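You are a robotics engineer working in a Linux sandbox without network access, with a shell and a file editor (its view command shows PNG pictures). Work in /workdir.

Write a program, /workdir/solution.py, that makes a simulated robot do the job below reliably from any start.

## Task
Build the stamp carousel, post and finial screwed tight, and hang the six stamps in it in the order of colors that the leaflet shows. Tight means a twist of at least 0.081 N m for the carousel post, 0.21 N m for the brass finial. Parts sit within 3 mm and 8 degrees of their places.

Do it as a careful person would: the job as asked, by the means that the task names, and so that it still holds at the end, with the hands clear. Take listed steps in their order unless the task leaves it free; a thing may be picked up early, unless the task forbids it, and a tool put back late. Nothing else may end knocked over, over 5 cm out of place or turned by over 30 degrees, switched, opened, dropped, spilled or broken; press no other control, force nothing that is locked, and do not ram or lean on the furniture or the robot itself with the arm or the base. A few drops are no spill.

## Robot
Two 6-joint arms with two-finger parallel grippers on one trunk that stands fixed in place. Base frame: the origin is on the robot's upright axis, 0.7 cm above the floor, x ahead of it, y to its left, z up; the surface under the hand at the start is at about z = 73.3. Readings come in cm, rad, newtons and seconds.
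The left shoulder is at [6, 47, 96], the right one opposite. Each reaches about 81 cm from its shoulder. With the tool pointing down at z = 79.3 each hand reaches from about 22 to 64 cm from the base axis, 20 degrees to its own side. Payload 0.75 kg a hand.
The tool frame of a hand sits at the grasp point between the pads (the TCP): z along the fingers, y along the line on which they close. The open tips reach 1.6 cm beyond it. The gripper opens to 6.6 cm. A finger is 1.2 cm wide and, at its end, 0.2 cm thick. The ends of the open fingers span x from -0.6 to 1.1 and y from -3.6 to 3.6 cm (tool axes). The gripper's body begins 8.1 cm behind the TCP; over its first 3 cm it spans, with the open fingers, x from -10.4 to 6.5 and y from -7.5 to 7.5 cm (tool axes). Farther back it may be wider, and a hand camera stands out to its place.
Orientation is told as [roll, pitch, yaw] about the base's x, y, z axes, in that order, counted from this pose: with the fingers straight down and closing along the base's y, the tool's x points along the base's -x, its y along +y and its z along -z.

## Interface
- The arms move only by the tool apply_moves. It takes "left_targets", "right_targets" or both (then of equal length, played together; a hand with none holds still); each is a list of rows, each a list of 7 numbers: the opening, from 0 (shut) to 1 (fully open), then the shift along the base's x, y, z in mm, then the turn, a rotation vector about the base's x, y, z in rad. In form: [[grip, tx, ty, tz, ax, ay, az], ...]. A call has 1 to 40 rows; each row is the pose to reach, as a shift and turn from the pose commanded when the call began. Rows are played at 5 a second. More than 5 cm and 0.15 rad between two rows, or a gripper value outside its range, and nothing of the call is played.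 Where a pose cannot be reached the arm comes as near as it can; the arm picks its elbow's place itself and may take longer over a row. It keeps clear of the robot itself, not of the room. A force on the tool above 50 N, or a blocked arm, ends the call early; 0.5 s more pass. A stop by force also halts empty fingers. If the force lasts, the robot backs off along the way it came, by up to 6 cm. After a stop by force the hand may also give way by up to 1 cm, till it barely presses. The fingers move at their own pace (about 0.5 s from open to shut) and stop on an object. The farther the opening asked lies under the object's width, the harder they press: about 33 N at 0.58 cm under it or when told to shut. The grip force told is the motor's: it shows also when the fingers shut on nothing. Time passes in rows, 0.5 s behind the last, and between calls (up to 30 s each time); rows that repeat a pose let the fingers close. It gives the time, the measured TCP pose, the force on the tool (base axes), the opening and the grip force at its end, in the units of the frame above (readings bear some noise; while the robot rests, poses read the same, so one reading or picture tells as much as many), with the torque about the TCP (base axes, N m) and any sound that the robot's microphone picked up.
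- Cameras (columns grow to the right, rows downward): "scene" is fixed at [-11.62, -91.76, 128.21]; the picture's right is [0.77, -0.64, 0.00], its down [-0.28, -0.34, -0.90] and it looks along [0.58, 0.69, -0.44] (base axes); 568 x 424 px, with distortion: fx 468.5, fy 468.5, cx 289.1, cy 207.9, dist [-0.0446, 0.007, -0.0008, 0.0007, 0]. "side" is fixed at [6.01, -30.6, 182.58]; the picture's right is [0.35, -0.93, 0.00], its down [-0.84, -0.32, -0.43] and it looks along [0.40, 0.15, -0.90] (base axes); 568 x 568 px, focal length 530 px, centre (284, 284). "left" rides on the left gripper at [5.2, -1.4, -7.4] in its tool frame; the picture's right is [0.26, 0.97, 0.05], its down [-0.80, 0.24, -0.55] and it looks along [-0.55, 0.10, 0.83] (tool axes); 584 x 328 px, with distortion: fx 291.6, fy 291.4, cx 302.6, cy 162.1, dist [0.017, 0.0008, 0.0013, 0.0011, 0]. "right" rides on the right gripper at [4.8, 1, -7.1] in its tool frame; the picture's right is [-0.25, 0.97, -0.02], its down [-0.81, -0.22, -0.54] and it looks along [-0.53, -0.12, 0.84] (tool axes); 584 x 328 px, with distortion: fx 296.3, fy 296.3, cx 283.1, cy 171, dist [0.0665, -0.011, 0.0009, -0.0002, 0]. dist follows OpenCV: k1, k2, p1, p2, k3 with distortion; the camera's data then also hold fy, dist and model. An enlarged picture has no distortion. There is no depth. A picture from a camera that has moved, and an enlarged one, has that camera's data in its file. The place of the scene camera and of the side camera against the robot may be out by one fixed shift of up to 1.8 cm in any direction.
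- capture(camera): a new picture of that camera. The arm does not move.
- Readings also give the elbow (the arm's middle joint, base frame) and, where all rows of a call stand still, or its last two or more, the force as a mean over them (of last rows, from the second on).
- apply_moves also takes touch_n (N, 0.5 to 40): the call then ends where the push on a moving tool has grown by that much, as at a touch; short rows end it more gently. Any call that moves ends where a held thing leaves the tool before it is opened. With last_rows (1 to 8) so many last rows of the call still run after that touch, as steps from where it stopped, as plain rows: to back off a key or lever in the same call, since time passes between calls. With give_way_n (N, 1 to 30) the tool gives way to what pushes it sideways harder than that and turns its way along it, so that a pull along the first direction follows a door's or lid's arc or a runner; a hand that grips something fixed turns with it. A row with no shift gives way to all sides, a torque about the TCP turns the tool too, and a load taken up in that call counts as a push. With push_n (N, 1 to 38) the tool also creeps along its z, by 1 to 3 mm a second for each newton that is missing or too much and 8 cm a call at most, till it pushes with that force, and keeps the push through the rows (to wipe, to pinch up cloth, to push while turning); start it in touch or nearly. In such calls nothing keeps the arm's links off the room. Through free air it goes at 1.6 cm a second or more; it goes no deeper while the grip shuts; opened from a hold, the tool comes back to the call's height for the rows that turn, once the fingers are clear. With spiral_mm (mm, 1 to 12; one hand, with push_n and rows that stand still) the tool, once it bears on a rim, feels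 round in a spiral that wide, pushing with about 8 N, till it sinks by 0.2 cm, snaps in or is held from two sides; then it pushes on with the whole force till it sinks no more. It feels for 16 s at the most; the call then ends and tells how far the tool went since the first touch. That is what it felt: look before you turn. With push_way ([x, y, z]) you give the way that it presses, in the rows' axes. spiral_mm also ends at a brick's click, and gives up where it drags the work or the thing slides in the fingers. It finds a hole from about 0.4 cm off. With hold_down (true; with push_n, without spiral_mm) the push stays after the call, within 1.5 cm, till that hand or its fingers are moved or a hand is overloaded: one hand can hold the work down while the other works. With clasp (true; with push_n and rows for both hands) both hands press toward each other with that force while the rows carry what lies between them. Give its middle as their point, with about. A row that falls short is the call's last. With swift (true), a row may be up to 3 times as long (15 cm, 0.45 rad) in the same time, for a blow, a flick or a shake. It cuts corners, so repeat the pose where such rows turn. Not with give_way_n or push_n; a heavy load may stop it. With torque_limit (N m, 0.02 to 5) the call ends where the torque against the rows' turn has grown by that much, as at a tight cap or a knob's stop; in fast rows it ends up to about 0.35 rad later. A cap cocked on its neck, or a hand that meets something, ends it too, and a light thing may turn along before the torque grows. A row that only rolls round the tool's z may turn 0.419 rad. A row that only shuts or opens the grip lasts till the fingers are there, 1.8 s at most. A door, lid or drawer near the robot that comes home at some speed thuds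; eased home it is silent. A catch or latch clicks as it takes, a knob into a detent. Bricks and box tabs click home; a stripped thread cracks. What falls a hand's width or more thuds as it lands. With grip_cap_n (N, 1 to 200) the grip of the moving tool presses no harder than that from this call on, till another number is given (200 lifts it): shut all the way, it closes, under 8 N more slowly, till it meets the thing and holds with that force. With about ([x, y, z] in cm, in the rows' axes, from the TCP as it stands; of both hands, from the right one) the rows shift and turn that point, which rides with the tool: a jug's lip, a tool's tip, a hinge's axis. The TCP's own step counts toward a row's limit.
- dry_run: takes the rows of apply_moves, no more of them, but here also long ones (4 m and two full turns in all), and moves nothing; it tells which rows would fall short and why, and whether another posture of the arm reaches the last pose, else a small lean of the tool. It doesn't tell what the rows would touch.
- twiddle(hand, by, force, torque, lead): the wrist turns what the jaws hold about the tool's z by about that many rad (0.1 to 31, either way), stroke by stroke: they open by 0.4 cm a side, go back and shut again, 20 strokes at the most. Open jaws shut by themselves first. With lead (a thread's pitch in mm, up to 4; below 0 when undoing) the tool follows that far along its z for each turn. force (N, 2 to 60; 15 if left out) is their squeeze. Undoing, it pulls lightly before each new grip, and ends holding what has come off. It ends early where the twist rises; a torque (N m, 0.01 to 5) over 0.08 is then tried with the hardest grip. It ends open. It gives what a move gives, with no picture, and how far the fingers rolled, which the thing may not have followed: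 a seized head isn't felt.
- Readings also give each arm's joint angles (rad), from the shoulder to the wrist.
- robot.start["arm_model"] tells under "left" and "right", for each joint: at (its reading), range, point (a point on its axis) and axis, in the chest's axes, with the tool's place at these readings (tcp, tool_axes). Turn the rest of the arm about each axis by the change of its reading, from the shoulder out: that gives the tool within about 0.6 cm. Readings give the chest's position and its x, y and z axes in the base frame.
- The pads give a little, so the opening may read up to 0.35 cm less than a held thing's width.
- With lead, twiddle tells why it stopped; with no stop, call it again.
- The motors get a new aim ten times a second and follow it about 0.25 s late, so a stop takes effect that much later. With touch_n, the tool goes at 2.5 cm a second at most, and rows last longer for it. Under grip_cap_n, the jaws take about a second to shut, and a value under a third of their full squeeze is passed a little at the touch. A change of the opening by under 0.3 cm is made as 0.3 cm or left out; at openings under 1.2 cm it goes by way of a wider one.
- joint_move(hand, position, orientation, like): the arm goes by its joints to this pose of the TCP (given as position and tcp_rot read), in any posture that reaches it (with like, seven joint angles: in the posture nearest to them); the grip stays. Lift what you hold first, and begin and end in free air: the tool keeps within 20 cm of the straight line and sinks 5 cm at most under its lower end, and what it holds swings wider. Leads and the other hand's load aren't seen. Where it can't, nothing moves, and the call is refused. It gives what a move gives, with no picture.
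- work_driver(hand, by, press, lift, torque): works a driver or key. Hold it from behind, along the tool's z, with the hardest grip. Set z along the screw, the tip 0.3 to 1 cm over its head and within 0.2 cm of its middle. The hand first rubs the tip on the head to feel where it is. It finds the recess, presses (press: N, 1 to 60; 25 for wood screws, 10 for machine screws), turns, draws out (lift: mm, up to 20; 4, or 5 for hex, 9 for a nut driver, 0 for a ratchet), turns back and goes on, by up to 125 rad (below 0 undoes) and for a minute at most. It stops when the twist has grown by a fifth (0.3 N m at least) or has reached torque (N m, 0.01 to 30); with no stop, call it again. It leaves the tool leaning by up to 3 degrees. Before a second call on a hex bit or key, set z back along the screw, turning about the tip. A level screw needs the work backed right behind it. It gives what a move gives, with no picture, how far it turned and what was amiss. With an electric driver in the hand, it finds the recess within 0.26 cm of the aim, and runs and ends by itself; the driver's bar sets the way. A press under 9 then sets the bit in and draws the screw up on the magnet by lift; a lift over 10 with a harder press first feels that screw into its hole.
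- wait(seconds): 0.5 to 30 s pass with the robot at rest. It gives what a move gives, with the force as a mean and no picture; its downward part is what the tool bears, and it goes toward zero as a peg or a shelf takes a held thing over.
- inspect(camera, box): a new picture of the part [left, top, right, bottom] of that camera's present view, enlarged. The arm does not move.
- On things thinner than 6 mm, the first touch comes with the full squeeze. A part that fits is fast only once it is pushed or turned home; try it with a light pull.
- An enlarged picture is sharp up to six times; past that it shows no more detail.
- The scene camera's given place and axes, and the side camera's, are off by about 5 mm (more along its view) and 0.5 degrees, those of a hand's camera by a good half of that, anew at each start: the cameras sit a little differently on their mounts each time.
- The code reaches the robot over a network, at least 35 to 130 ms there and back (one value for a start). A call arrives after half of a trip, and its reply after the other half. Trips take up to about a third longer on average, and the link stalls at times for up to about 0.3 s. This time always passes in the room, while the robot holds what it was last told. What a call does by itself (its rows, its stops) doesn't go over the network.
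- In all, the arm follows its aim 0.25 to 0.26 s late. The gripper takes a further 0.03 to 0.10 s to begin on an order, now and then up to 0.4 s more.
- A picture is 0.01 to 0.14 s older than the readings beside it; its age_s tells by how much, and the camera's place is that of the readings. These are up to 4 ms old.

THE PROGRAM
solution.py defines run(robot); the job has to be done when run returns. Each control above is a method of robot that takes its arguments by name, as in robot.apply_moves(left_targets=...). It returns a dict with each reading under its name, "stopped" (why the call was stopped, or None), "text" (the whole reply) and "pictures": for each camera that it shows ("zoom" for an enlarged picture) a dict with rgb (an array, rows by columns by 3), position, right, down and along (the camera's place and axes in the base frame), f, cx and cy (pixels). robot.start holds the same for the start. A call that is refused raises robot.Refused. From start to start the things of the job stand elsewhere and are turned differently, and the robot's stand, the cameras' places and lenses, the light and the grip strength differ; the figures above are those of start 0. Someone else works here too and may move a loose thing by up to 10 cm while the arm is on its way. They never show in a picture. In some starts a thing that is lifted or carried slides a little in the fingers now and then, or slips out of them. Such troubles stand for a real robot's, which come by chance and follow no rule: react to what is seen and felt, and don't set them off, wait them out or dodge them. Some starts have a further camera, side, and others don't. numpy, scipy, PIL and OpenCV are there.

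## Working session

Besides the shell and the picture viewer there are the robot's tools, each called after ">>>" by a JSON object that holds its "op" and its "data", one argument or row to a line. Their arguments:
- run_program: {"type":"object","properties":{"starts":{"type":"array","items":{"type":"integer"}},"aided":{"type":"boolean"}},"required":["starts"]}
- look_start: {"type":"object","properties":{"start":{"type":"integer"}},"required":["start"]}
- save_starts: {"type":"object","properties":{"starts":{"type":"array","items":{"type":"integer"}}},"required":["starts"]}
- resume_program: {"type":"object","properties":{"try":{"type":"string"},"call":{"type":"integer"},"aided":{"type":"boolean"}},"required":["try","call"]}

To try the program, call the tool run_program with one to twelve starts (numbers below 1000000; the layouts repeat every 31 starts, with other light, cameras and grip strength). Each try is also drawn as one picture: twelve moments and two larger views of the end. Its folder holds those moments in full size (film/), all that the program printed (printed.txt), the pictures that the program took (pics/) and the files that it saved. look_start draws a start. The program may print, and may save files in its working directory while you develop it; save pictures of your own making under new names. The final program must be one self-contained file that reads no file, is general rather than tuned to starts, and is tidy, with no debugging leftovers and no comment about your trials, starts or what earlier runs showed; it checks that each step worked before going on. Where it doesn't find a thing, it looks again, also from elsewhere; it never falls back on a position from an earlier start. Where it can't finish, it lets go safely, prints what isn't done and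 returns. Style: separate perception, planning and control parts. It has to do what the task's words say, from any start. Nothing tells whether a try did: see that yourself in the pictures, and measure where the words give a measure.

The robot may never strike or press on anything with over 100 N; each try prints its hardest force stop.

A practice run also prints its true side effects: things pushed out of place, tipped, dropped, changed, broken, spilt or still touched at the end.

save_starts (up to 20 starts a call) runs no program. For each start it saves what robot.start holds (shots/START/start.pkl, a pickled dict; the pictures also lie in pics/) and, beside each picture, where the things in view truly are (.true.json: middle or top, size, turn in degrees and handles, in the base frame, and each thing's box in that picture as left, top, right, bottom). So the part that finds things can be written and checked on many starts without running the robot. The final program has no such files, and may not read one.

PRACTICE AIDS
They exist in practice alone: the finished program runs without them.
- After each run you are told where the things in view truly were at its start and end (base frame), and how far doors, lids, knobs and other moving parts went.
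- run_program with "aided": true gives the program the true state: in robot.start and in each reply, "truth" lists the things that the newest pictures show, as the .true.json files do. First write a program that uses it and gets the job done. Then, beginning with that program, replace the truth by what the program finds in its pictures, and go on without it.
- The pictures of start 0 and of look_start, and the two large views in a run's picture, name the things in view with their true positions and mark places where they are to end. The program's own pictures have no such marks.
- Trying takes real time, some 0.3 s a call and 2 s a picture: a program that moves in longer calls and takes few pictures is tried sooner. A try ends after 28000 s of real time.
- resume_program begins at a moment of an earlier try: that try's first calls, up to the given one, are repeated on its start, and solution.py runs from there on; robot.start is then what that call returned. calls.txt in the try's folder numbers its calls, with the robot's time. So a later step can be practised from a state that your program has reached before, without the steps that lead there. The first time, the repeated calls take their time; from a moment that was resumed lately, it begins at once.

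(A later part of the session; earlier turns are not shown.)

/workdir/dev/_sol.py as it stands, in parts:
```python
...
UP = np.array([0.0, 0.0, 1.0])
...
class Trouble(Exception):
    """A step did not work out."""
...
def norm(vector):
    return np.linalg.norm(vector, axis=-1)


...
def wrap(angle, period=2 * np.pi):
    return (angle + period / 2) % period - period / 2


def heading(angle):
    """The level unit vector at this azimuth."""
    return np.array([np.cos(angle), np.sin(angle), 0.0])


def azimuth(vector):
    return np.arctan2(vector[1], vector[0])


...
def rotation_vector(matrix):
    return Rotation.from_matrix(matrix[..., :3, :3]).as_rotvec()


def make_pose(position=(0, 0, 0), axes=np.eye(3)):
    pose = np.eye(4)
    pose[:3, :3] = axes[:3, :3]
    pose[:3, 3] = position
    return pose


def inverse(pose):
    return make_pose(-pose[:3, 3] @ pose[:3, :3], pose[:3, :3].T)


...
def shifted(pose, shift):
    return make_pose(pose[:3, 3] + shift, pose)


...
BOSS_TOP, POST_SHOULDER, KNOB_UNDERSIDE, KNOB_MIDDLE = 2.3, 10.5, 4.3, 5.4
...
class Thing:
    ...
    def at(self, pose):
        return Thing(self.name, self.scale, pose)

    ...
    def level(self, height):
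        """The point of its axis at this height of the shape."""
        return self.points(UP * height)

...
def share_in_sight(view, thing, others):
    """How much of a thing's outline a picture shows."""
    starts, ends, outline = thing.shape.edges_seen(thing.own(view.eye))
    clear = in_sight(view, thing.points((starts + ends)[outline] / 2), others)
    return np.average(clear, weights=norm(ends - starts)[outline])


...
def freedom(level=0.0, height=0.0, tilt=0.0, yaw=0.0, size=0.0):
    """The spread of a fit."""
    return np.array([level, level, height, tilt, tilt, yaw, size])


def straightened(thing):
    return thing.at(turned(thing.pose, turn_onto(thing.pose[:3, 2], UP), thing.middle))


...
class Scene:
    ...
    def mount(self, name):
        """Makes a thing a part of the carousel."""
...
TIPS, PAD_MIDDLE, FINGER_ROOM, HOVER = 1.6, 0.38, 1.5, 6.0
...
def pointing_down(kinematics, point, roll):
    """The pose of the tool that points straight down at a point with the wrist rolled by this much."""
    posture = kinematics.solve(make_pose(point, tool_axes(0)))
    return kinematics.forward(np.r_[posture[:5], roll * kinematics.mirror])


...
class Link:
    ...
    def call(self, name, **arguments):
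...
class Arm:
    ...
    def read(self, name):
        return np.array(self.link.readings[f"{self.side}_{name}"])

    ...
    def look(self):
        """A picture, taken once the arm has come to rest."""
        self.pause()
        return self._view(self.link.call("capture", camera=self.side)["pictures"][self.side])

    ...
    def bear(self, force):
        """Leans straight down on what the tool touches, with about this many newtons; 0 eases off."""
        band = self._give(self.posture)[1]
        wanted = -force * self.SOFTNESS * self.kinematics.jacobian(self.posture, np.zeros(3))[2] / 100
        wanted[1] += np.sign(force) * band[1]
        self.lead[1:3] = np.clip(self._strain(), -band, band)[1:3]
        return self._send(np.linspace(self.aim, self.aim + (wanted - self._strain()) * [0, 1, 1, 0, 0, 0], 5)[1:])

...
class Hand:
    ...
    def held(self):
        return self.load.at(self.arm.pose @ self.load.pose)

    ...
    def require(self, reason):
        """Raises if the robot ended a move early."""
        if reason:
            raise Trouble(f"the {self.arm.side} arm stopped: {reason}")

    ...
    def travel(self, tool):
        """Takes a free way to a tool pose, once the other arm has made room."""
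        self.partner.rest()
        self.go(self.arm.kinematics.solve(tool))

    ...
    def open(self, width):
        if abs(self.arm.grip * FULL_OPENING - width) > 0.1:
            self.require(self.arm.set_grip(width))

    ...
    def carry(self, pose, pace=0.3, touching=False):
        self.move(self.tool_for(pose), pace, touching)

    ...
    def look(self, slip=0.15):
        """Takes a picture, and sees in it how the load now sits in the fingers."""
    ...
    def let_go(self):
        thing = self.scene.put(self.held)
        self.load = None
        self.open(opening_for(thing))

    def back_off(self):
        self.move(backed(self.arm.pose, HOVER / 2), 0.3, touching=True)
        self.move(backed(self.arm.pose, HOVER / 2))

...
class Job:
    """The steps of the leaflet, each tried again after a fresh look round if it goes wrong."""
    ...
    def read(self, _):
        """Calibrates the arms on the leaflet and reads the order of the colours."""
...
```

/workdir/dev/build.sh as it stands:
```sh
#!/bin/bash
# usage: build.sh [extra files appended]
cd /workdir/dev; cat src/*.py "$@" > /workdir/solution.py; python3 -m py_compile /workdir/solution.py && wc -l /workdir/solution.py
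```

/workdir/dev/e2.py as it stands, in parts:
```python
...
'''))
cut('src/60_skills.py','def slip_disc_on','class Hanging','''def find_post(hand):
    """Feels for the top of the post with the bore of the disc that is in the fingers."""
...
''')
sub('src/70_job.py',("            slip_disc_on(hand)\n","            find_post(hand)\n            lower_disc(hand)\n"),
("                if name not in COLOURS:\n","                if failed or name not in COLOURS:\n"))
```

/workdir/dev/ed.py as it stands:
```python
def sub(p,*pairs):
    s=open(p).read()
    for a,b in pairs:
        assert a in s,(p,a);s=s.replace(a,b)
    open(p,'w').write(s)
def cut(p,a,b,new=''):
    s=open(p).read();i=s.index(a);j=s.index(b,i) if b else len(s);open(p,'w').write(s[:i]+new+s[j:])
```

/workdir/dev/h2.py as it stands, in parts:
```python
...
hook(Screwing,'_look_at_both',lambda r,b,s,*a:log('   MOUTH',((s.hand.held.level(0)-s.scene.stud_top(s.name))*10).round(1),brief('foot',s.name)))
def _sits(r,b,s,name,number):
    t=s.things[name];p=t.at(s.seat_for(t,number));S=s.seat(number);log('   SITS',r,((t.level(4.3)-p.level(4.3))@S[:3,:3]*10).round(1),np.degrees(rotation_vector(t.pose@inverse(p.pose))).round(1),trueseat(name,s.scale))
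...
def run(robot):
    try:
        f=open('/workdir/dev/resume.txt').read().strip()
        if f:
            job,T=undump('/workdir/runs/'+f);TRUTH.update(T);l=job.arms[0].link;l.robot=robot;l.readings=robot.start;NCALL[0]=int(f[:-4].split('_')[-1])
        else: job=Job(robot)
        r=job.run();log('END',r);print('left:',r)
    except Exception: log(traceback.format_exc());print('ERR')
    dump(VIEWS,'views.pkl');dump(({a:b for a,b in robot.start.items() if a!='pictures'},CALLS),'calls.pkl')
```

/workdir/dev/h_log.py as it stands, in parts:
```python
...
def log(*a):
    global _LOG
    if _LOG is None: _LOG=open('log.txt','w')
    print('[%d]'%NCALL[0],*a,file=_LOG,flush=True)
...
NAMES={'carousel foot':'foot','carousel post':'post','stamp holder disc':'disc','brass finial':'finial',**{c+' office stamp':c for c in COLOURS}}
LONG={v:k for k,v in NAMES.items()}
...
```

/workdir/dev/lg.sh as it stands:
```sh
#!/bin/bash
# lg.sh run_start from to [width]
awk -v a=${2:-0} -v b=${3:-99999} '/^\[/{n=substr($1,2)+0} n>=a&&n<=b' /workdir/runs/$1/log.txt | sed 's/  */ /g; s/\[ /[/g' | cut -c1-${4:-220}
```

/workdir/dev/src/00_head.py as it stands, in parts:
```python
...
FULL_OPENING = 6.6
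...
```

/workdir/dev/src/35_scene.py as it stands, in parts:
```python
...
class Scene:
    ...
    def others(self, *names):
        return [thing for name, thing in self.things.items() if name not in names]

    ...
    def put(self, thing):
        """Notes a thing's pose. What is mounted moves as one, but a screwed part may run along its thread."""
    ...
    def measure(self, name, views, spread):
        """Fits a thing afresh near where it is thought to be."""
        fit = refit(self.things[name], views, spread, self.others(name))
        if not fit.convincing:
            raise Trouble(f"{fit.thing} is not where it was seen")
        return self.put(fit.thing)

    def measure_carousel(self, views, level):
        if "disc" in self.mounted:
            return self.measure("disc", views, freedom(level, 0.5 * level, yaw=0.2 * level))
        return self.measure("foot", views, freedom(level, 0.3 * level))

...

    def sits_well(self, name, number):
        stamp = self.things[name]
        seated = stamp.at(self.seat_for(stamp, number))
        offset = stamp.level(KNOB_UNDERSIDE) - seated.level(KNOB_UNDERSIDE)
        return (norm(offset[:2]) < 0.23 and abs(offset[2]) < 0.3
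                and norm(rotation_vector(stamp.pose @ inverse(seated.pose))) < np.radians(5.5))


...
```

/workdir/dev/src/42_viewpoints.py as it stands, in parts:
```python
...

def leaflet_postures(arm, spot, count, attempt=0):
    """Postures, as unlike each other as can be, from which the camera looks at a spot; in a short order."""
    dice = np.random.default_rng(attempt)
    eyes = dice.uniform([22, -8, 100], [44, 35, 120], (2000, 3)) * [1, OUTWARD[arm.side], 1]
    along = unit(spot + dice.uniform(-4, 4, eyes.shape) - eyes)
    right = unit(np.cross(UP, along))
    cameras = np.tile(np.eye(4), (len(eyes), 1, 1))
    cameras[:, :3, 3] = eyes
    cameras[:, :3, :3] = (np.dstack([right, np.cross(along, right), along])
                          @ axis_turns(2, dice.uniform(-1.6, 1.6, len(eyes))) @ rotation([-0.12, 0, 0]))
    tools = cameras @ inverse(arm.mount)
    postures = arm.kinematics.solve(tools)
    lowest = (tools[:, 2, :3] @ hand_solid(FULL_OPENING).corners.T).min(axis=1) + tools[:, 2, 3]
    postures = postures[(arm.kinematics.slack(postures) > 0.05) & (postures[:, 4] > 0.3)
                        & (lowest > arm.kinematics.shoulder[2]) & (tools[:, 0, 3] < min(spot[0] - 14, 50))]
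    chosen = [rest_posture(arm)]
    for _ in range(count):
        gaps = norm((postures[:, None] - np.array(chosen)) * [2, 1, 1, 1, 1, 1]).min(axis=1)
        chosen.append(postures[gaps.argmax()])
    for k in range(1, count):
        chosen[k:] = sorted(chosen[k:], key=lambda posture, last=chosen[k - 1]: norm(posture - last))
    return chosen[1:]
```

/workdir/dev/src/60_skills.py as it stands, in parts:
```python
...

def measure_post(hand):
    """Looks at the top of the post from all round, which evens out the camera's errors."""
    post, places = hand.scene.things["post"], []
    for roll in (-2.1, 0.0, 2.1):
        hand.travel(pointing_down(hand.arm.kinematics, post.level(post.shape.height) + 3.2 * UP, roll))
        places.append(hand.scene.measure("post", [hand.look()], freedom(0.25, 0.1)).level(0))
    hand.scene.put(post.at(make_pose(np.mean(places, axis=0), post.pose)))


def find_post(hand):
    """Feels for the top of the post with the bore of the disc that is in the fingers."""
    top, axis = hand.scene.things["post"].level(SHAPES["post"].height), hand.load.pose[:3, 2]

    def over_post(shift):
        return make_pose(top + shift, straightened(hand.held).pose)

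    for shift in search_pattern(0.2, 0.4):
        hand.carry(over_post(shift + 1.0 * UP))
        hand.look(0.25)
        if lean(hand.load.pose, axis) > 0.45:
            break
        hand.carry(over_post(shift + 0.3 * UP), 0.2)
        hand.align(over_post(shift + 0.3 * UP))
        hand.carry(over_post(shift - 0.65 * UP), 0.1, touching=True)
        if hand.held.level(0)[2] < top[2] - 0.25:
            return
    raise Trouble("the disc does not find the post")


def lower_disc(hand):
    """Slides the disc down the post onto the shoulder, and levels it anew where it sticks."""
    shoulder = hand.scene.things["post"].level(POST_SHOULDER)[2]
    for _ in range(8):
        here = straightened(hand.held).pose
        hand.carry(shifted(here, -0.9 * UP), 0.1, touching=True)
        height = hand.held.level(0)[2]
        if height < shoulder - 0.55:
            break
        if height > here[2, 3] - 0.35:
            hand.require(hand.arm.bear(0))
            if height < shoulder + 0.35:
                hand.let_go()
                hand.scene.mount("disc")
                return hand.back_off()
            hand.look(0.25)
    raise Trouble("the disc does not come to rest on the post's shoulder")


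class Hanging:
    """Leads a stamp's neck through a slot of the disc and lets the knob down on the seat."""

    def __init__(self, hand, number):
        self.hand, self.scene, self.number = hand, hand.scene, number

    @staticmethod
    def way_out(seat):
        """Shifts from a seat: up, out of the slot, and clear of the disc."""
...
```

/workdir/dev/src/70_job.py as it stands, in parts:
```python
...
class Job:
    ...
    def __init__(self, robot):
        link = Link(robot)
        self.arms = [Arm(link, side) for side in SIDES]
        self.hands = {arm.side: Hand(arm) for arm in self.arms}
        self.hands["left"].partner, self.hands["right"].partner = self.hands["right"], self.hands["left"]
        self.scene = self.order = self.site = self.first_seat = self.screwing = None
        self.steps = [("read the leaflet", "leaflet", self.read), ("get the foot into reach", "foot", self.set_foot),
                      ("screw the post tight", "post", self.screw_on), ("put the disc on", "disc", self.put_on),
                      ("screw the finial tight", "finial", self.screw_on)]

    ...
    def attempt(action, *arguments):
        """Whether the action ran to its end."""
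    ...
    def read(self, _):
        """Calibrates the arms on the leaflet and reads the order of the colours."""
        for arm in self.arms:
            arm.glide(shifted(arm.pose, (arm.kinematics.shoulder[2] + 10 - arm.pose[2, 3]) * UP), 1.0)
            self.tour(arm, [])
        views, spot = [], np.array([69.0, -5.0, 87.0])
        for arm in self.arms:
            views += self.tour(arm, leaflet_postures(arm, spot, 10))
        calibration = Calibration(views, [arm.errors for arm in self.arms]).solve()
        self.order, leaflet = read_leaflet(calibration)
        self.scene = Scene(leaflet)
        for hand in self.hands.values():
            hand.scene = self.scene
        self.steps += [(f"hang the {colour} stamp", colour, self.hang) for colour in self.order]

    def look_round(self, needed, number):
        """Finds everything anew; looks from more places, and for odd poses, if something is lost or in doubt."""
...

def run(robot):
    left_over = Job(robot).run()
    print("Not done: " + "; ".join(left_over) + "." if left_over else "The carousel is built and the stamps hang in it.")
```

```bash
cd /workdir/dev && for s in 15 20; do awk '/STEP put the disc/{f=1} f&&/TROUBLE/{exit} f' ../runs/038_start$s/log.txt | awk '!/fit q/ || (++c[$1]<=1)' | tr -s ' ' | cut -c1-135 | sed -n 8,32p; grep -B3 "STEP put the disc" ../runs/038_start$s/log.txt | grep "post p" | tail -1 | tr -s ' '; echo; done
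```

```text
[312] settle True 1 [-0.6 -0.2 -0.6]
[313] shut -0.07 right p[ 50.51 -42.64 76.3 ] lean[ 0.07 -0.2 ] F[-9.9 0.1 2.6] M[ 0.09 0.08 -0.06] w2.43 g33
[314] move err [-0.8 -0.8 -1.2] right p[ 50.43 -42.72 81.18] lean[-0.11 -0.2 ] F[-4.1 -0.7 -9.4] M[ 0.01 -0.35 0. ] w2.43 g33
[316] fit q0.82 s0.6 disc p[ 50.11 -42.71 79.07] lean[-0.06 0.07] yaw27 s0.962 d [ 0.2 -0.1 -0.5] vsT [3 1 1] Tyaw -33 tilt 0
[316] in hand [ 0.31 -0.01 0.97] [ 0.2 -0.1 -57.3] w 2.43
[317] go right [ 0.97 0.55 1.19 -0. 1.41 -0.07] [-0.2 0.2 0.7]
[318] move err [-0.5 0.4 -0.4] right p[34.18 -5.5 91.31] lean[-0.16 -0.29] F[3.1 3.3 5.3] M[-0.31 0.13 0.03] w2.43 g33
[320] fit q0.82 s0.6 disc p[34.02 -5.81 88.83] lean[-0. 0.17] yaw94 s0.962 d [-0.1 0. -3.6] vsT [3 0 2] Tyaw 34 tilt 0
[320] in hand [0.31 0.01 1.34] [ 0.3 -0. -57.3] w 2.43
[321] move err [-0.3 0.6 0.1] right p[34.21 -5.48 91.02] lean[-0.16 -0.29] F[2.3 4.9 5.5] M[-0.3 0.18 -0.04] w2.43 g33
[322] settle True 1 [-0. 0.1 -0.9]
[323] move err [0.1 0.5 0.8] right p[34.25 -5.49 90.14] lean[-0.19 -0.6 ] F[1.6 2.7 6.2] M[-0.34 0.31 -0.01] w2.43 g34
[324] move err [0. 0.3 7.1] right p[34.26 -5.48 89.95] lean[-0.1 -0.32] F[ 3.8 6.8 18.7] M[-0.57 0.34 -0.04] w2.43 g34
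[325] bear 0 moved [1.7 2.2 4.3] right p[34.43 -5.26 90.38] lean[0.63 0.85] F[ 4.4 8.9 -4.4] M[-0.38 0.13 0. ] w2.43 g33
[327] fit q0.81 s0.6 disc p[34.32 -5.49 87.97] lean[-0.61 -0.49] yaw94 s0.962 d [-0. -0.1 -0. ] vsT [3 0 2] Tyaw 34 tilt 0
[327] in hand [0.31 0.01 1.34] [ -0.4 0.1 -57.3] w 2.43
[328] move err [0.2 0.3 4.6] right p[34.48 -5.2 89.97] lean[0.4 0.66] F[-14.3 -19.4 1.9] M[ 0.2 -0.18 0. ] w2.43 g33
[329] move err [ 0. -0.2 9. ] right p[34.49 -5.21 89.97] lean[0.3 0.71] F[-6.7 -9.3 11.7] M[-0.23 0.27 -0.02] w2.43 g33
[330] bear 0 moved [0.4 1.3 0.1] right p[34.53 -5.08 89.98] lean[0.5 1.06] F[ 4.3 7.5 -4. ] M[0.07 0.07 0.01] w2.43 g33
[332] fit q0.82 s0.6 disc p[34.4 -5.34 87.48] lean[-0.15 -0.1 ] yaw95 s0.962 d [-0. -0. 0.] vsT [3 0 1] Tyaw 34 tilt 0
[332] in hand [0.31 0. 1.33] [ -0.9 0.1 -57.3] w 2.43
[333] move err [ 0.3 -0. 9.1] right p[34.57 -5.07 89.99] lean[0.52 1.32] F[-5.9 -7.8 12.4] M[ 0.14 -0.02 -0.07] w2.43 g34
[334] bear 0 moved [0.9 1.1 0.9] right p[34.66 -4.96 90.08] lean[0.74 1.72] F[ 9.3 13.5 -3.2] M[-0.35 0.18 -0.01] w2.43 g33
[336] fit q0.79 s0.6 disc p[34.54 -5.15 87.65] lean[-0.39 -0.65] yaw95 s0.962 d [-0. 0. -0.] vsT [3 0 2] Tyaw 35 tilt 0
[336] in hand [0.31 0.01 1.33] [ -1.2 0.1 -57.3] w 2.43
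[302] fit q0.58 s0.9 post p[34.07 -5.74 75.94] lean[-0. -0.] yaw-103 s0.962 d [0.4 1.4 0.2] vsT [4 2 2] Tyaw 76 tilt 0

[389] settle True 0 [0.2 0.1 0.8]
[390] shut -0.11 right p[ 55.64 -44.2 76.06] lean[10.4 2.6] F[-14.5 -2.2 5.2] M[0.2 0.21 0.05] w2.61 g33
[391] move err [-2.1 0.3 -4. ] right p[ 55.42 -44.17 80.66] lean[10.08 2.65] F[ -2.4 -0.5 -10.8] M[ 0.09 -0.37 -0.07] w2.61 g33
[393] fit q0.81 s0.5 disc p[ 55.17 -44.23 78.22] lean[ 0.79 -0.14] yaw60 s1.045 d [ 1. 0.4 -0. ] vsT [-7 -5 -5] Tyaw 60 tilt 0
[393] in hand [0.46 0.01 1.14] [-11. -0.3 -56.2] w 2.61
[394] go right [ 0.95 0.34 1.51 -0.04 1.11 0.18] [0. 0.7 1.2]
[395] move err [-1.1 0.5 1.4] right p[34.4 -8.07 92.72] lean[7.96 7.87] F[0.9 2.3 5.6] M[-0.33 0.27 -0.04] w2.58 g33
[397] fit q0.83 s0.5 disc p[34.22 -8.25 89.7 ] lean[-0.08 0.11] yaw90 s1.045 d [-0. -0.1 -5.4] vsT [-3 -5 -3] Tyaw 91 tilt 1
[397] in hand [0.57 0. 1.67] [-11.2 0. -56.2] w 2.58
[398] move err [-0.3 -0.1 0.5] right p[34.49 -8.13 92.47] lean[7.91 7.92] F[2. 3.6 6.1] M[-0.37 0.16 -0.02] w2.58 g33
[398] settle True 0 [-0.3 -0.1 0.5]
[399] move err [ 0.2 -0.1 -0.2] right p[34.54 -8.13 91.44] lean[7.81 8.02] F[0.9 2.8 6.2] M[-0.38 0.3 -0.02] w2.58 g33
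[400] move err [0.4 0.8 8.2] right p[34.58 -8.04 91.36] lean[8.08 8.62] F[ 1.3 3.4 21. ] M[-0.74 0.47 0.06] w2.58 g33
[401] bear 0 moved [ 0.3 -0.3 0.5] right p[34.62 -8.07 91.41] lean[8.06 8.56] F[ 0.7 2. -7.8] M[-0.33 0.44 -0.01] w2.58 g34
[403] fit q0.80 s0.5 disc p[34.41 -8.22 88.42] lean[0.7 0.33] yaw91 s1.045 d [-0.1 -0.1 0. ] vsT [-3 -5 -2] Tyaw 91 tilt 1
[403] in hand [0.57 0. 1.67] [-12.5 0. -55.9] w 2.58
[404] move err [-0.3 0.6 8.5] right p[34.57 -8.03 91.36] lean[8.93 9.36] F[ 1.8 3.4 20.2] M[-0.67 0.58 0.06] w2.58 g34
[405] bear 0 moved [1.1 0.8 1.2] right p[34.68 -7.95 91.48] lean[9.09 9.75] F[-0.8 2.1 -7.3] M[0. 0.02 0. ] w2.58 g33
[407] fit q0.82 s0.5 disc p[34.51 -8.05 88.48] lean[0.53 0.01] yaw90 s1.045 d [-0.1 -0.1 0. ] vsT [-3 -4 -2] Tyaw 91 tilt 0
[407] in hand [0.58 0. 1.66] [-13.7 0. -55.6] w 2.58
[408] move err [-0.9 1.2 8.5] right p[34.57 -7.83 91.43] lean[ 9.79 10.31] F[ 1.5 4. 19.9] M[-0.68 0.6 0. ] w2.58 g33
[409] bear 0 moved [ 0. -0.1 0.5] right p[34.57 -7.84 91.48] lean[ 9.92 10.35] F[-4. -5.5 -9.3] M[-0.01 0.06 0. ] w2.58 g33
[411] fit q0.85 s0.5 disc p[34.41 -7.96 88.48] lean[0.99 0.85] yaw90 s1.045 d [-0.1 -0.1 0.1] vsT [-3 -4 -2] Tyaw 91 tilt 1
[411] in hand [0.58 0. 1.65] [-15.5 0.1 -55.2] w 2.58
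[412] move err [-0. 1. 8.6] right p[34.54 -7.77 91.44] lean[11.15 11.69] F[ 3. 4.6 17.5] M[-0.7 0.51 0.01] w2.58 g33
[380] fit q0.58 s0.9 post p[34.32 -8.2 75.86] lean[ 0. -0.] yaw-112 s1.045 d [-0.2 1.3 1.1] vsT [-3 -3 -2] Tyaw 45 tilt 0
```

```bash
cd /workdir/dev && cat > e3.py <<'E'
from ed import *
cut('src/60_skills.py','def lower_disc','class Hanging','''def lower_disc(hand):
    """Slides the disc down the post onto the shoulder, and wiggles it to and fro where it sticks."""
    shoulder, start = hand.scene.things["post"].level(POST_SHOULDER)[2], straightened(hand.held).pose
    height, wiggles = start[2, 3], 0
    while height > shoulder - 0.55 and wiggles < 24:
        aside = min(0.1 * np.sqrt(wiggles), 0.3) * heading(2.6 * wiggles)
        hand.carry(shifted(start, aside + (height - 0.65 - start[2, 3]) * UP), 0.1, touching=True)
        before, height = height, hand.held.level(0)[2]
        if height > before - 0.15:
            wiggles += 1
            if height < shoulder + 0.5:
                hand.require(hand.arm.bear(0))
                hand.let_go()
                hand.scene.mount("disc")
                return hand.back_off()
    raise Trouble("the disc does not come to rest on the post's shoulder")


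''')
E
python3 e3.py; cat > h_one.py <<'E'

_run0=Job.run
def _one(s):
    del s.steps[int(open('/workdir/dev/nsteps.txt').read()):];return _run0(s)
Job.run=_one
E
echo 1 > nsteps.txt; grep "STEP put the disc" ../runs/038_start{15,19,20}/log.txt; ./build.sh h_log.py h2.py h_one.py; echo 038_start15/ck_303.pkl > resume.txt
```

```text
../runs/038_start15/log.txt:[303] STEP put the disc on cpu 20
../runs/038_start19/log.txt:[343] STEP put the disc on cpu 19
../runs/038_start20/log.txt:[381] STEP put the disc on cpu 175
2577 /workdir/solution.py
```

>>> {"op": "resume_program", "data": {
  "try": "038_start15",
  "call": 303,
  "aided": true
}}

```text
start 15: the program ran to its end; ended at 508 s after 34 calls; force stops 0; side effects: none; picture: runs/039_start15/film.png
truly, at the start (base frame, cm): carousel foot middle [41.4, 4.0, 74.9], turned 153.0 degrees; stamp holder disc middle [49.9, -42.7, 74.8], turned -33.0 degrees; white office stamp middle [52.6, 33.2, 77.2], turned 150.0 degrees; yellow office stamp middle [34.2, 13.3, 74.6], turned -154.0 degrees; green office stamp middle [25.3, 31.3, 76.7], turned 81.0 degrees; blue office stamp middle [46.5, 40.2, 77.2], turned -165.0 degrees; red office stamp middle [42.6, 29.1, 77.2], turned 33.0 degrees; black office stamp middle [26.2, 24.0, 76.7], turned 53.0 degrees; carousel post middle [37.6, -20.7, 80.2], turned -83.0 degrees; brass finial middle [38.7, -27.5, 75.0], turned 155.0 degrees; stamp board middle [42.6, 30.3, 73.7], turned -85.0 degrees; carousel board middle [44.2, -31.7, 74.2], turned -109.0 degrees; carousel leaflet middle [70.0, -6.2, 86.7], turned -86.0 degrees
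truly, at the end (base frame, cm): carousel foot middle [33.9, -5.6, 74.9], turned 151.0 degrees; stamp holder disc middle [33.9, -5.6, 86.6], turned 34.0 degrees; white office stamp middle [52.6, 33.2, 77.2], turned 150.0 degrees; yellow office stamp middle [34.2, 13.3, 74.6], turned -154.0 degrees; green office stamp middle [25.3, 31.3, 76.7], turned 81.0 degrees; blue office stamp middle [46.5, 40.2, 77.2], turned -165.0 degrees; red office stamp middle [42.6, 29.1, 77.2], turned 33.0 degrees; black office stamp middle [26.2, 24.0, 76.7], turned 53.0 degrees; carousel post middle [33.9, -5.6, 81.9], turned 76.0 degrees; brass finial middle [38.7, -27.5, 75.0], turned 155.0 degrees; stamp board middle [42.6, 30.3, 73.7], turned -85.0 degrees; carousel board middle [44.2, -31.7, 74.2], turned -109.0 degrees
left: []
```

```bash
cd /workdir/dev && grep -v "fit q" ../runs/039_start15/log.txt | tr -s ' ' | cut -c1-130 | sed -n 10,45p; echo 038_start20/ck_381.pkl > resume.txt
```

```text
[317] go right [ 0.97 0.55 1.19 0. 1.41 -0.08] [-0.9 0.9 -0.5]
[318] move err [-1.3 0.8 -0.6] right p[34.12 -5.44 91.31] lean[-0.25 -0.23] F[2.6 3.3 4.9] M[-0.36 0.15 0.01] w2.43 g32
[320] in hand [0.33 0.01 1.55] [ 0.3 0.1 -57.3] w 2.43
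[321] move err [-0.9 0.3 -1.1] right p[34.16 -5.5 91.12] lean[-0.31 -0.33] F[-1.1 -0.6 4.1] M[-0.24 0.09 -0.04] w2.43 g33
[323] settle True 2 [-0.3 0.1 -1.3]
[324] move err [ 0.2 -0.1 0.2] right p[34.28 -5.53 90.29] lean[-0.54 -0.32] F[1.2 2.6 5.6] M[-0.35 0.17 -0.02] w2.43 g33
[325] move err [0.3 0.2 5.3] right p[34.3 -5.51 90.17] lean[-0.14 -0.08] F[ 3.4 6.2 15.6] M[-0.28 0.27 -0.08] w2.43 g33
[326] move err [ 1.1 -0.2 6.5] right p[34.29 -5.51 90.17] lean[ 0.01 -0.04] F[ 7.5 9.8 16.6] M[-0.41 0.45 -0.01] w2.43 g33
[327] move err [-0.6 1.5 6.5] right p[34.28 -5.51 90.17] lean[0.1 0.11] F[ 5. 11.1 6.5] M[ 0.27 0. -0.07] w2.43 g33
[328] move err [-0.4 -1.3 -0.4] right p[34.24 -5.49 89.48] lean[-0.33 -0.9 ] F[-11.1 -17.4 -1.3] M[-0.18 0.21 -0.01] w2.43 g32
[329] move err [ 0. -0.6 0.2] right p[34.28 -5.43 88.86] lean[-0.03 -0.48] F[1.3 1.1 4.2] M[-0.28 0.25 -0.02] w2.43 g33
[330] move err [ 0.1 -0.2 5.4] right p[34.28 -5.39 88.75] lean[ 0.19 -0.34] F[ 4.6 7.3 15.8] M[-0.3 0.33 -0.01] w2.43 g33
[331] bear 0 moved [1.3 1.7 1.6] right p[34.41 -5.22 88.91] lean[0.42 0.32] F[ 4.3 6.8 -5.3] M[-0.29 0.23 0.03] w2.43 g33
[333] move err [ 0.1 -0. 0.7] right p[34.46 -5.12 92.43] lean[0.73 0.94] F[-1.4 -2.8 -8.1] M[ 0.33 -0.16 0. ] w4.02 g0
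[334] move err [0.4 0.1 0.7] right p[34.46 -5.16 95.49] lean[0.71 0.95] F[-1. -2.2 -8.5] M[ 0.33 -0.16 -0.01] w4.02 g0
[337] go right [-0.09 -0.39 2.03 0. 1.4 -0. ] [0.6 0.5 1.1]
[337] END []
```

>>> {"op": "resume_program", "data": {
  "try": "038_start20",
  "call": 381,
  "aided": true
}}

```text
start 20: the program ran to its end; ended at 623 s after 31 calls; force stops 0; side effects: none; picture: runs/040_start20/film.png
truly, at the start (base frame, cm): carousel foot middle [48.4, -8.4, 75.1], turned 50.0 degrees; stamp holder disc middle [56.1, -43.8, 75.0], turned 60.0 degrees; red office stamp middle [40.4, 23.2, 77.6], turned 124.0 degrees; yellow office stamp middle [55.2, 35.6, 77.0], turned 155.0 degrees; green office stamp middle [32.7, 24.1, 77.6], turned -115.0 degrees; blue office stamp middle [48.2, 37.2, 77.0], turned -73.0 degrees; white office stamp middle [52.3, 9.6, 77.0], turned -111.0 degrees; black office stamp middle [26.8, 4.5, 77.0], turned 69.0 degrees; carousel post middle [40.4, -30.0, 80.8], turned -65.0 degrees; brass finial middle [58.7, -31.8, 75.2], turned -115.0 degrees; stamp board middle [40.7, 22.5, 73.8], turned -83.0 degrees; carousel board middle [48.8, -40.0, 74.3], turned -86.0 degrees
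truly, at the end (base frame, cm): carousel foot middle [34.6, -7.9, 75.1], turned 40.0 degrees; stamp holder disc middle [34.6, -7.9, 87.9], turned 91.0 degrees; red office stamp middle [40.4, 23.2, 77.6], turned 124.0 degrees; yellow office stamp middle [55.2, 35.6, 77.0], turned 155.0 degrees; green office stamp middle [32.7, 24.1, 77.6], turned -115.0 degrees; blue office stamp middle [48.2, 37.2, 77.0], turned -73.0 degrees; white office stamp middle [52.3, 9.6, 77.0], turned -111.0 degrees; black office stamp middle [26.8, 4.5, 77.0], turned 69.0 degrees; carousel post middle [34.6, -7.9, 82.7], turned 45.0 degrees; brass finial middle [58.7, -31.8, 75.2], turned -115.0 degrees; carousel board middle [48.8, -40.0, 74.3], turned -86.0 degrees; stamp board middle [40.7, 22.5, 73.8], turned -83.0 degrees
left: []
```

```bash
cd /workdir/dev && grep -v "fit q" ../runs/040_start20/log.txt | tr -s ' ' | cut -c1-110 | sed -n 14,32p; : > resume.txt; grep "accept\|SURVEY\|STEP\|TROUBLE" ../runs/038_start20/log.txt | tr -s ' '| cut -c1-120 | head -50; ./lg.sh 038_start20 164 164 150
```

```text
[400] settle True 1 [-0.3 -0.2 0.2]
[401] move err [-0.3 -0.4 -0.2] right p[34.45 -8.2 91.41] lean[8.01 8.05] F[1.6 3.2 6.3] M[-0.33 0.26 -0.02] w
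[402] move err [ 0.2 -0.4 0.5] right p[34.48 -8.23 90.82] lean[8. 8.06] F[0.9 3.6 7.4] M[-0.35 0.26 -0.01] w2.
[403] move err [-0.2 -0.6 0.3] right p[34.43 -8.25 90.2 ] lean[7.99 8.07] F[1.7 4.4 5.8] M[-0.3 0.22 -0.01] w2
[404] move err [ 0.6 -0.2 2.1] right p[34.51 -8.21 89.76] lean[8.08 8.13] F[-7.4 -8.6 4.2] M[ 0.35 -0.23 0.05]
[405] move err [ 0.5 -0. 6.4] right p[34.51 -8.19 89.75] lean[8. 8.21] F[-4. -3.8 11. ] M[-0.37 0.25 0.06] w2.
[406] bear 0 moved [0.1 0.1 0.3] right p[34.52 -8.18 89.78] lean[8.05 8.33] F[ 7.8 10.9 2. ] M[-0.51 0.3 0.01]
[408] move err [ 0.7 -0.8 -2.2] right p[34.23 -8.58 92.52] lean[8.17 8.39] F[-1.4 0. -9.3] M[ 0.27 -0.28 -0.02
[409] move err [ 0.3 -0.5 -1.9] right p[33.83 -9.07 95.27] lean[8.21 8.44] F[ 0.5 -1.2 -9.5] M[ 0.23 -0.24 0. 
[412] go right [-0.09 -0.39 2.03 0. 1.4 -0. ] [1.6 0.2 0.3]
[412] END []
[1] STEP read the leaflet cpu 0
[70] STEP get the foot into reach cpu 7
[116] accept 1 foot [0.78 0.44 0.07]
[116] accept 1 disc [0.76 0.33 0.04]
[116] accept 4 stamp [0.61 0.56 0.51 0.48 0.45 0.37 0.28 0.26 0.25]
[116] accept 1 post [0.49 0.22 0.14]
[116] accept 1 finial [0.78 0.31 0.23]
[116] accept 0 disc [0.76 0.33 0.04]
[116] accept 1 stamp [0.61 0.56 0.51 0.48 0.45 0.37 0.28 0.26 0.25]
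[116] accept 0 post [0.49 0.22 0.14]
[116] accept 0 finial [0.78 0.31 0.23]
[116] SURVEY missing ['green'] table 73.2 s 1.0450577783221608 
[160] accept 1 foot [0.83 0.82 0.24 0. ]
[160] accept 1 disc [0.83 0.8 0.79 0.39 0.36 0.22]
[160] accept 6 stamp [0.63 0.63 0.62 0.59 0.57 0.57 0.56 0.55 0.55]
[160] accept 1 post [0.51 0.51 0.4 0.39 0.39 0.38 0.37 0.33 0.32]
[160] accept 1 finial [0.8 0.8 0.69 0.57 0.57 0.55 0.5 0.5 0.41]
[160] accept 0 disc [0.83 0.8 0.79 0.39 0.36 0.22]
[160] accept 0 stamp [0.63 0.63 0.62 0.59 0.57 0.57 0.56 0.55 0.55]
[160] accept 0 post [0.51 0.51 0.4 0.39 0.39 0.38 0.37 0.33 0.32]
[160] accept 0 finial [0.8 0.8 0.69 0.57 0.57 0.55 0.5 0.5 0.41]
[160] SURVEY missing [] table 73.2 s 1.0450577783221608 
[164] TROUBLE the foot is not where it was seen
[212] accept 1 foot [0.78 0.24 0.05 0.02]
[212] accept 1 disc [0.8 0.75 0.32 0.04]
[212] accept 4 stamp [0.62 0.62 0.58 0.56 0.52 0.5 0.46 0.45 0.44]
[212] accept 1 post [0.48 0.47 0.23 0.13]
[212] accept 1 finial [0.76 0.68 0.25 0.22]
[212] accept 0 disc [0.8 0.75 0.32 0.04]
[212] accept 2 stamp [0.62 0.62 0.58 0.56 0.52 0.5 0.46 0.45 0.44]
[212] accept 0 post [0.48 0.47 0.23 0.13]
[212] accept 0 finial [0.76 0.68 0.25 0.22]
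[212] SURVEY missing [] table 73.2 s 1.0450577783221608 
[237] STEP screw the post tight cpu 174
[381] STEP put the disc on cpu 175
[431] TROUBLE the disc does not come to rest on the post's shoulder
[492] accept 1 foot [0.71 0.7 0.32 0.08]
[492] accept 1 disc [0.76 0.73 0.26 0.04]
[492] accept 4 stamp [0.59 0.59 0.57 0.55 0.53 0.53 0.46 0.46 0.43]
[492] accept 1 finial [0.76 0.69 0.38 0.3 ]
[492] accept 0 disc [0.76 0.73 0.26 0.04]
[492] accept 2 stamp [0.59 0.59 0.57 0.55 0.53 0.53 0.46 0.46 0.43]
[492] accept 0 finial [0.76 0.69 0.38 0.3 ]
[492] SURVEY missing [] table 73.3 s 1.0450577783221608 
[526] STEP screw the finial tight cpu 188
[656] STEP hang the green stamp cpu 190
[700] STEP hang the yellow stamp cpu 193
[767] STEP hang the red stamp cpu 197
[811] STEP hang the black stamp cpu 198
[858] STEP hang the white stamp cpu 200
[164] fit q0.01 s0.6 foot p[47.86 -8.83 73.19] lean[0. 0.] yaw12 s1.045 d [-1.6 -0. 0.2] vsT [57 2 -3] Tyaw 50 tilt 0
[164] fit q0.03 s0.6 foot p[49.14 -8.01 73.12] lean[0. 0.] yaw11 s1.045 d [11.3 8.3 -0.5] vsT [69 10 -4] Tyaw 50 tilt 0
[164] TROUBLE the foot is not where it was seen
```

```bash
cd /workdir && ls runs/038_start20 | grep -v "^ck_"; ls runs/038_start20/film; ls runs | tail -12; du -sh runs; df -h . | tail -1; cat dev/src/30_leaflet.py dev/src/00_head.py
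```

```text
calls.pkl
calls.txt
film
film.png
log.txt
pics
printed.txt
solution.py
views.pkl
00_0s.png
01_43s.png
02_80s.png
03_140s.png
04_196s.png
05_306s.png
06_474s.png
07_651s.png
08_852s.png
09_998s.png
10_1170s.png
11_1314s.png
036_start14
037_start14
038_start15
038_start16
038_start18
038_start19
038_start20
038_start21
038_start23
038_start9
039_start15
040_start20
12G	runs
/dev/vda        252G   13G   69G  16% /
# ======================================================================================
# Perception: the leaflet
# ======================================================================================

USUAL_COLOURS = {"red": (180, 55, 50), "yellow": (220, 190, 70), "green": (60, 125, 80), "blue": (55, 85, 160),
                 "white": (230, 230, 225), "black": (48, 48, 52)}


def laid_flat(view, grid, others=()):
    """A picture's colours on a grid of points, and where on the grid they are in sight."""
    coarse = grid[1::3, 1::3]
    clear = in_sight(view, coarse.reshape(-1, 3), others).reshape(coarse.shape[:2]).astype(np.uint8)
    clear = cv2.resize(cv2.erode(clear, np.ones((3, 3))), grid.shape[1::-1]) > 0
    return sample(view.rgb, view.project(grid)).astype(np.float32), clear


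def masked_median(images, masks):
    """The median, cell by cell, of those images whose mask is set; zero where none is."""
    ranked = np.sort(np.where(masks[..., None], images, np.inf), axis=0)
    median = np.take_along_axis(ranked, (masks.sum(axis=0) // 2)[None, ..., None], axis=0)[0]
    return np.where(np.isfinite(median), median, 0).astype(np.float32)


def peaks(scores, spacing, count):
    """The rows and columns of the highest local maxima."""
    tops = np.argwhere(scores == cv2.dilate(scores, np.ones((2 * spacing + 1,) * 2)))
    return tops[np.argsort(-scores[tuple(tops.T)])[:count]]


def dark_rounds(image, inner, outer):
    """How much darker than all round at the outer radius an image is within the inner one, in every direction."""
    light = cv2.GaussianBlur(np.log(image.max(axis=2) + 10), (0, 0), inner / 8)

    def ring(radius):
        return np.array([cv2.warpAffine(light, np.column_stack([np.eye(2), radius * way]), light.shape[::-1],
                                        borderMode=cv2.BORDER_REPLICATE) for way in circle(24)])

    return np.percentile(ring(outer) - np.maximum(ring(inner), ring(inner / 2)), 35, axis=0).astype(np.float32)


def name_colours(colours, names):
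    """Gives each of some measured colours another of the names."""
    misfits = norm(np.array(colours)[:, None] - [USUAL_COLOURS[name] for name in names]) ** 2
    return [names[k] for k in linear_sum_assignment(misfits)[1]]


def read_leaflet(calibration):
    """The colours in the order of the steps, clockwise in the last panel's view from above, and the leaflet's body."""
    sheet = Sheet(calibration.point, calibration.normal, (64, 44), 8)
    flats = [laid_flat(view, sheet.grid()) for view in calibration.views]
    image = masked_median(*map(np.array, zip(*flats)))
    scores = dark_rounds(image, 4.0 * sheet.density, 5.2 * sheet.density)
    rounds = [(column, row) for row, column in peaks(scores, 20, 4) if scores[row, column] > 0.4]
    smooth = cv2.GaussianBlur(image, (0, 0), 1.5)
    for middle in sorted(rounds, reverse=True):
        paper = np.median(sample(smooth, middle + 5.0 * sheet.density * circle(24)), axis=0)
        knobs = sample(smooth, middle + 3.5 * sheet.density * np.roll(circle(6), 2, axis=0)) * 255 / (paper + 1)
        order = name_colours(knobs, COLOURS)
        if norm(knobs - [USUAL_COLOURS[name] for name in order]).max() < 80:
            right, upward, normal = sheet.pose[:3, :3].T
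            corner = sheet.points(middle) - 36.1 * right + 8.1 * upward
            return order, Thing("leaflet", 1.0, make_pose(corner, np.c_[upward, normal, right]))
    raise Trouble("the leaflet's order of colours cannot be read")


"""Builds the stamp carousel and hangs the six stamps in the leaflet's order of colours.

The file has five parts: geometry, perception, planning, control and the job itself.
Lengths are in cm, angles in rad, poses are 4 x 4 matrices in the base frame.
"""
import collections
import contextlib
import copy
import functools
import itertools

import cv2
import numpy as np
from scipy.ndimage import distance_transform_edt
from scipy.optimize import least_squares, linear_sum_assignment
from scipy.spatial import ConvexHull, cKDTree
from scipy.spatial.transform import Rotation

SIDES = ("left", "right")
OUTWARD = {"left": 1.0, "right": -1.0}
PARTS = ("foot", "post", "disc", "finial")
COLOURS = ("red", "yellow", "green", "blue", "white", "black")
UP = np.array([0.0, 0.0, 1.0])
FULL_OPENING = 6.6


class Trouble(Exception):
    """A step did not work out."""


class OutOfReach(Trouble):
    """No arm can take a thing to where it is wanted."""


class Surprise(Trouble):
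    """From near by, a thing is seen to lie otherwise than the plan has it."""
```

```bash
cd /workdir/dev && cat > e4.py <<'E'
from ed import *
cut('src/60_skills.py','def measure_post','def find_post','''def views_all_round(hand, name, height):
    """Pictures from over the top of a thing, with the wrist rolled by thirds of a turn."""
    thing, views = hand.scene.things[name], []
    for roll in (-2.1, 0.0, 2.1):
        hand.travel(pointing_down(hand.arm.kinematics, thing.level(thing.shape.height) + height * UP, roll))
        views.append(hand.look())
    return views


def measure_post(hand):
    """Takes the mean of where the post is seen from all round, which evens out the camera's errors."""
    posts = [hand.scene.measure("post", [view], freedom(0.25, 0.1)) for view in views_all_round(hand, "post", 3.2)]
    hand.scene.put(posts[0].at(make_pose(np.mean([post.level(0) for post in posts], axis=0), posts[0].pose)))


''')
sub('src/35_scene.py',
('''    def sits_well(self, name, number):
''','''    def sits_well(self, name, number, share=0.75):
        """Whether a stamp is off its seat by less than a share of what is allowed."""
'''),
('''        return (norm(offset[:2]) < 0.23 and abs(offset[2]) < 0.3
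                and norm(rotation_vector(stamp.pose @ inverse(seated.pose))) < np.radians(5.5))
''','''        return (norm(offset[:2]) < share * ALLOWED_SHIFT and abs(offset[2]) < ALLOWED_SHIFT
                and norm(rotation_vector(stamp.pose @ inverse(seated.pose))) < share * ALLOWED_TURN)

    def review(self, name, number, views):
        """Sees in the best of some pictures how a hung stamp sits now; if badly, it counts as loose again."""
        view = max(views, key=lambda own: share_in_sight(own, self.things[name], self.others(name)))
        self.measure_carousel([view], 0.4)
        self.mounted.remove(name)
        with contextlib.suppress(Trouble):
            self.measure(name, [view], freedom(0.15, 0.03, yaw=0.04))
            if self.sits_well(name, number, 1.0):
                self.mount(name)
'''))
sub('src/00_head.py',("FULL_OPENING = 6.6\n","FULL_OPENING = 6.6\nALLOWED_SHIFT, ALLOWED_TURN = 0.3, np.radians(8)\n"))
sub('src/42_viewpoints.py',("def leaflet_postures(arm, spot, count, attempt=0):\n    \"\"\"Postures, as unlike each other as can be, from which the camera looks at a spot; in a short order.\"\"\"\n    dice = np.random.default_rng(attempt)\n",
"def leaflet_postures(arm, attempt, count=10):\n    \"\"\"Postures, as unlike as can be, from which the camera looks across the table; other ones for each attempt.\"\"\"\n    dice = np.random.default_rng(attempt)\n    spot = np.array([70.0, (0, -20, 20)[attempt % 3], arm.kinematics.shoulder[2] - 9])\n"),
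("(tools[:, 0, 3] < min(spot[0] - 14, 50))","(tools[:, 0, 3] < spot[0] - 20)"))
sub('src/70_job.py',
("        self.steps = [(\"read","        self.readings = itertools.count()\n        self.steps = [(\"read"),
("        views, spot = [], np.array([69.0, -5.0, 87.0])\n","        views, attempt = [], next(self.readings)\n"),
("leaflet_postures(arm, spot, 10)","leaflet_postures(arm, attempt)"),
('''        self.steps += [(f"hang the {colour} stamp", colour, self.hang) for colour in self.order]
''','''        self.steps += [(f"hang the {colour} stamp", colour, self.hang) for colour in self.order]
        self.steps.append(("look the carousel over", "disc", self.look_over))
'''),
('''

def run(robot):''','''
    def look_over(self, _):
        """Looks at the hung stamps once more; one that has been upset is to be hung anew."""
        hand, scene = self.screwing.hand, self.scene
        hand.open(FULL_OPENING)
        views = views_all_round(hand, "finial", HOVER)
        for number, colour in enumerate(self.order, self.first_seat):
            if colour in scene.mounted:
                scene.review(colour, number, views)
                if colour not in scene.mounted:
                    self.steps.append((f"hang the {colour} stamp anew", colour, self.hang))


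def run(robot):'''))
sub('h2.py',("def _sits(r,b,s,name,number):","def _sits(r,b,s,name,number,*x):"),
("print('left:',r)","print('left:',r,verdict(job))"),
("def run(robot):",'''def verdict(job):
    if not TRUTH or not job.scene: return ''
    job.arms[0].link.call('capture',camera='scene');sc=job.scene.scale;d=TRUTH[LONG['disc']];E=[];A=[]
    listing=[NAMES[t['name']] for t in CALLS[-1][3].get('truth',[]) if 'office' in t['name']]
    for n in listing:
        t=TRUTH[LONG[n]];v=np.array(t['centre'])-d['centre'];a=np.degrees(azimuth(v));da=wrap(a-d['yaw'],60);A.append(a)
        E.append([np.hypot(np.radians(da)*52,(norm(v[:2])-5.2*sc)*10),abs(wrap(t['yaw']-(a-da)-90,180)),t['tilt']])
    s='worst mm/yaw/tilt %s order %s'%(np.max(E,axis=0).round(1),(np.diff(A)%360/60).round().astype(int));log('VERDICT',s);return s
def run(robot):'''))
E
python3 e4.py; ./build.sh h_log.py h2.py; rm -rf ../runs/00*_start*/pics ../runs/01*_start*/pics ../runs/02[1-9]_start*/pics ../runs/03[0-5]_start*/pics
```

```text
2612 /workdir/solution.py
```

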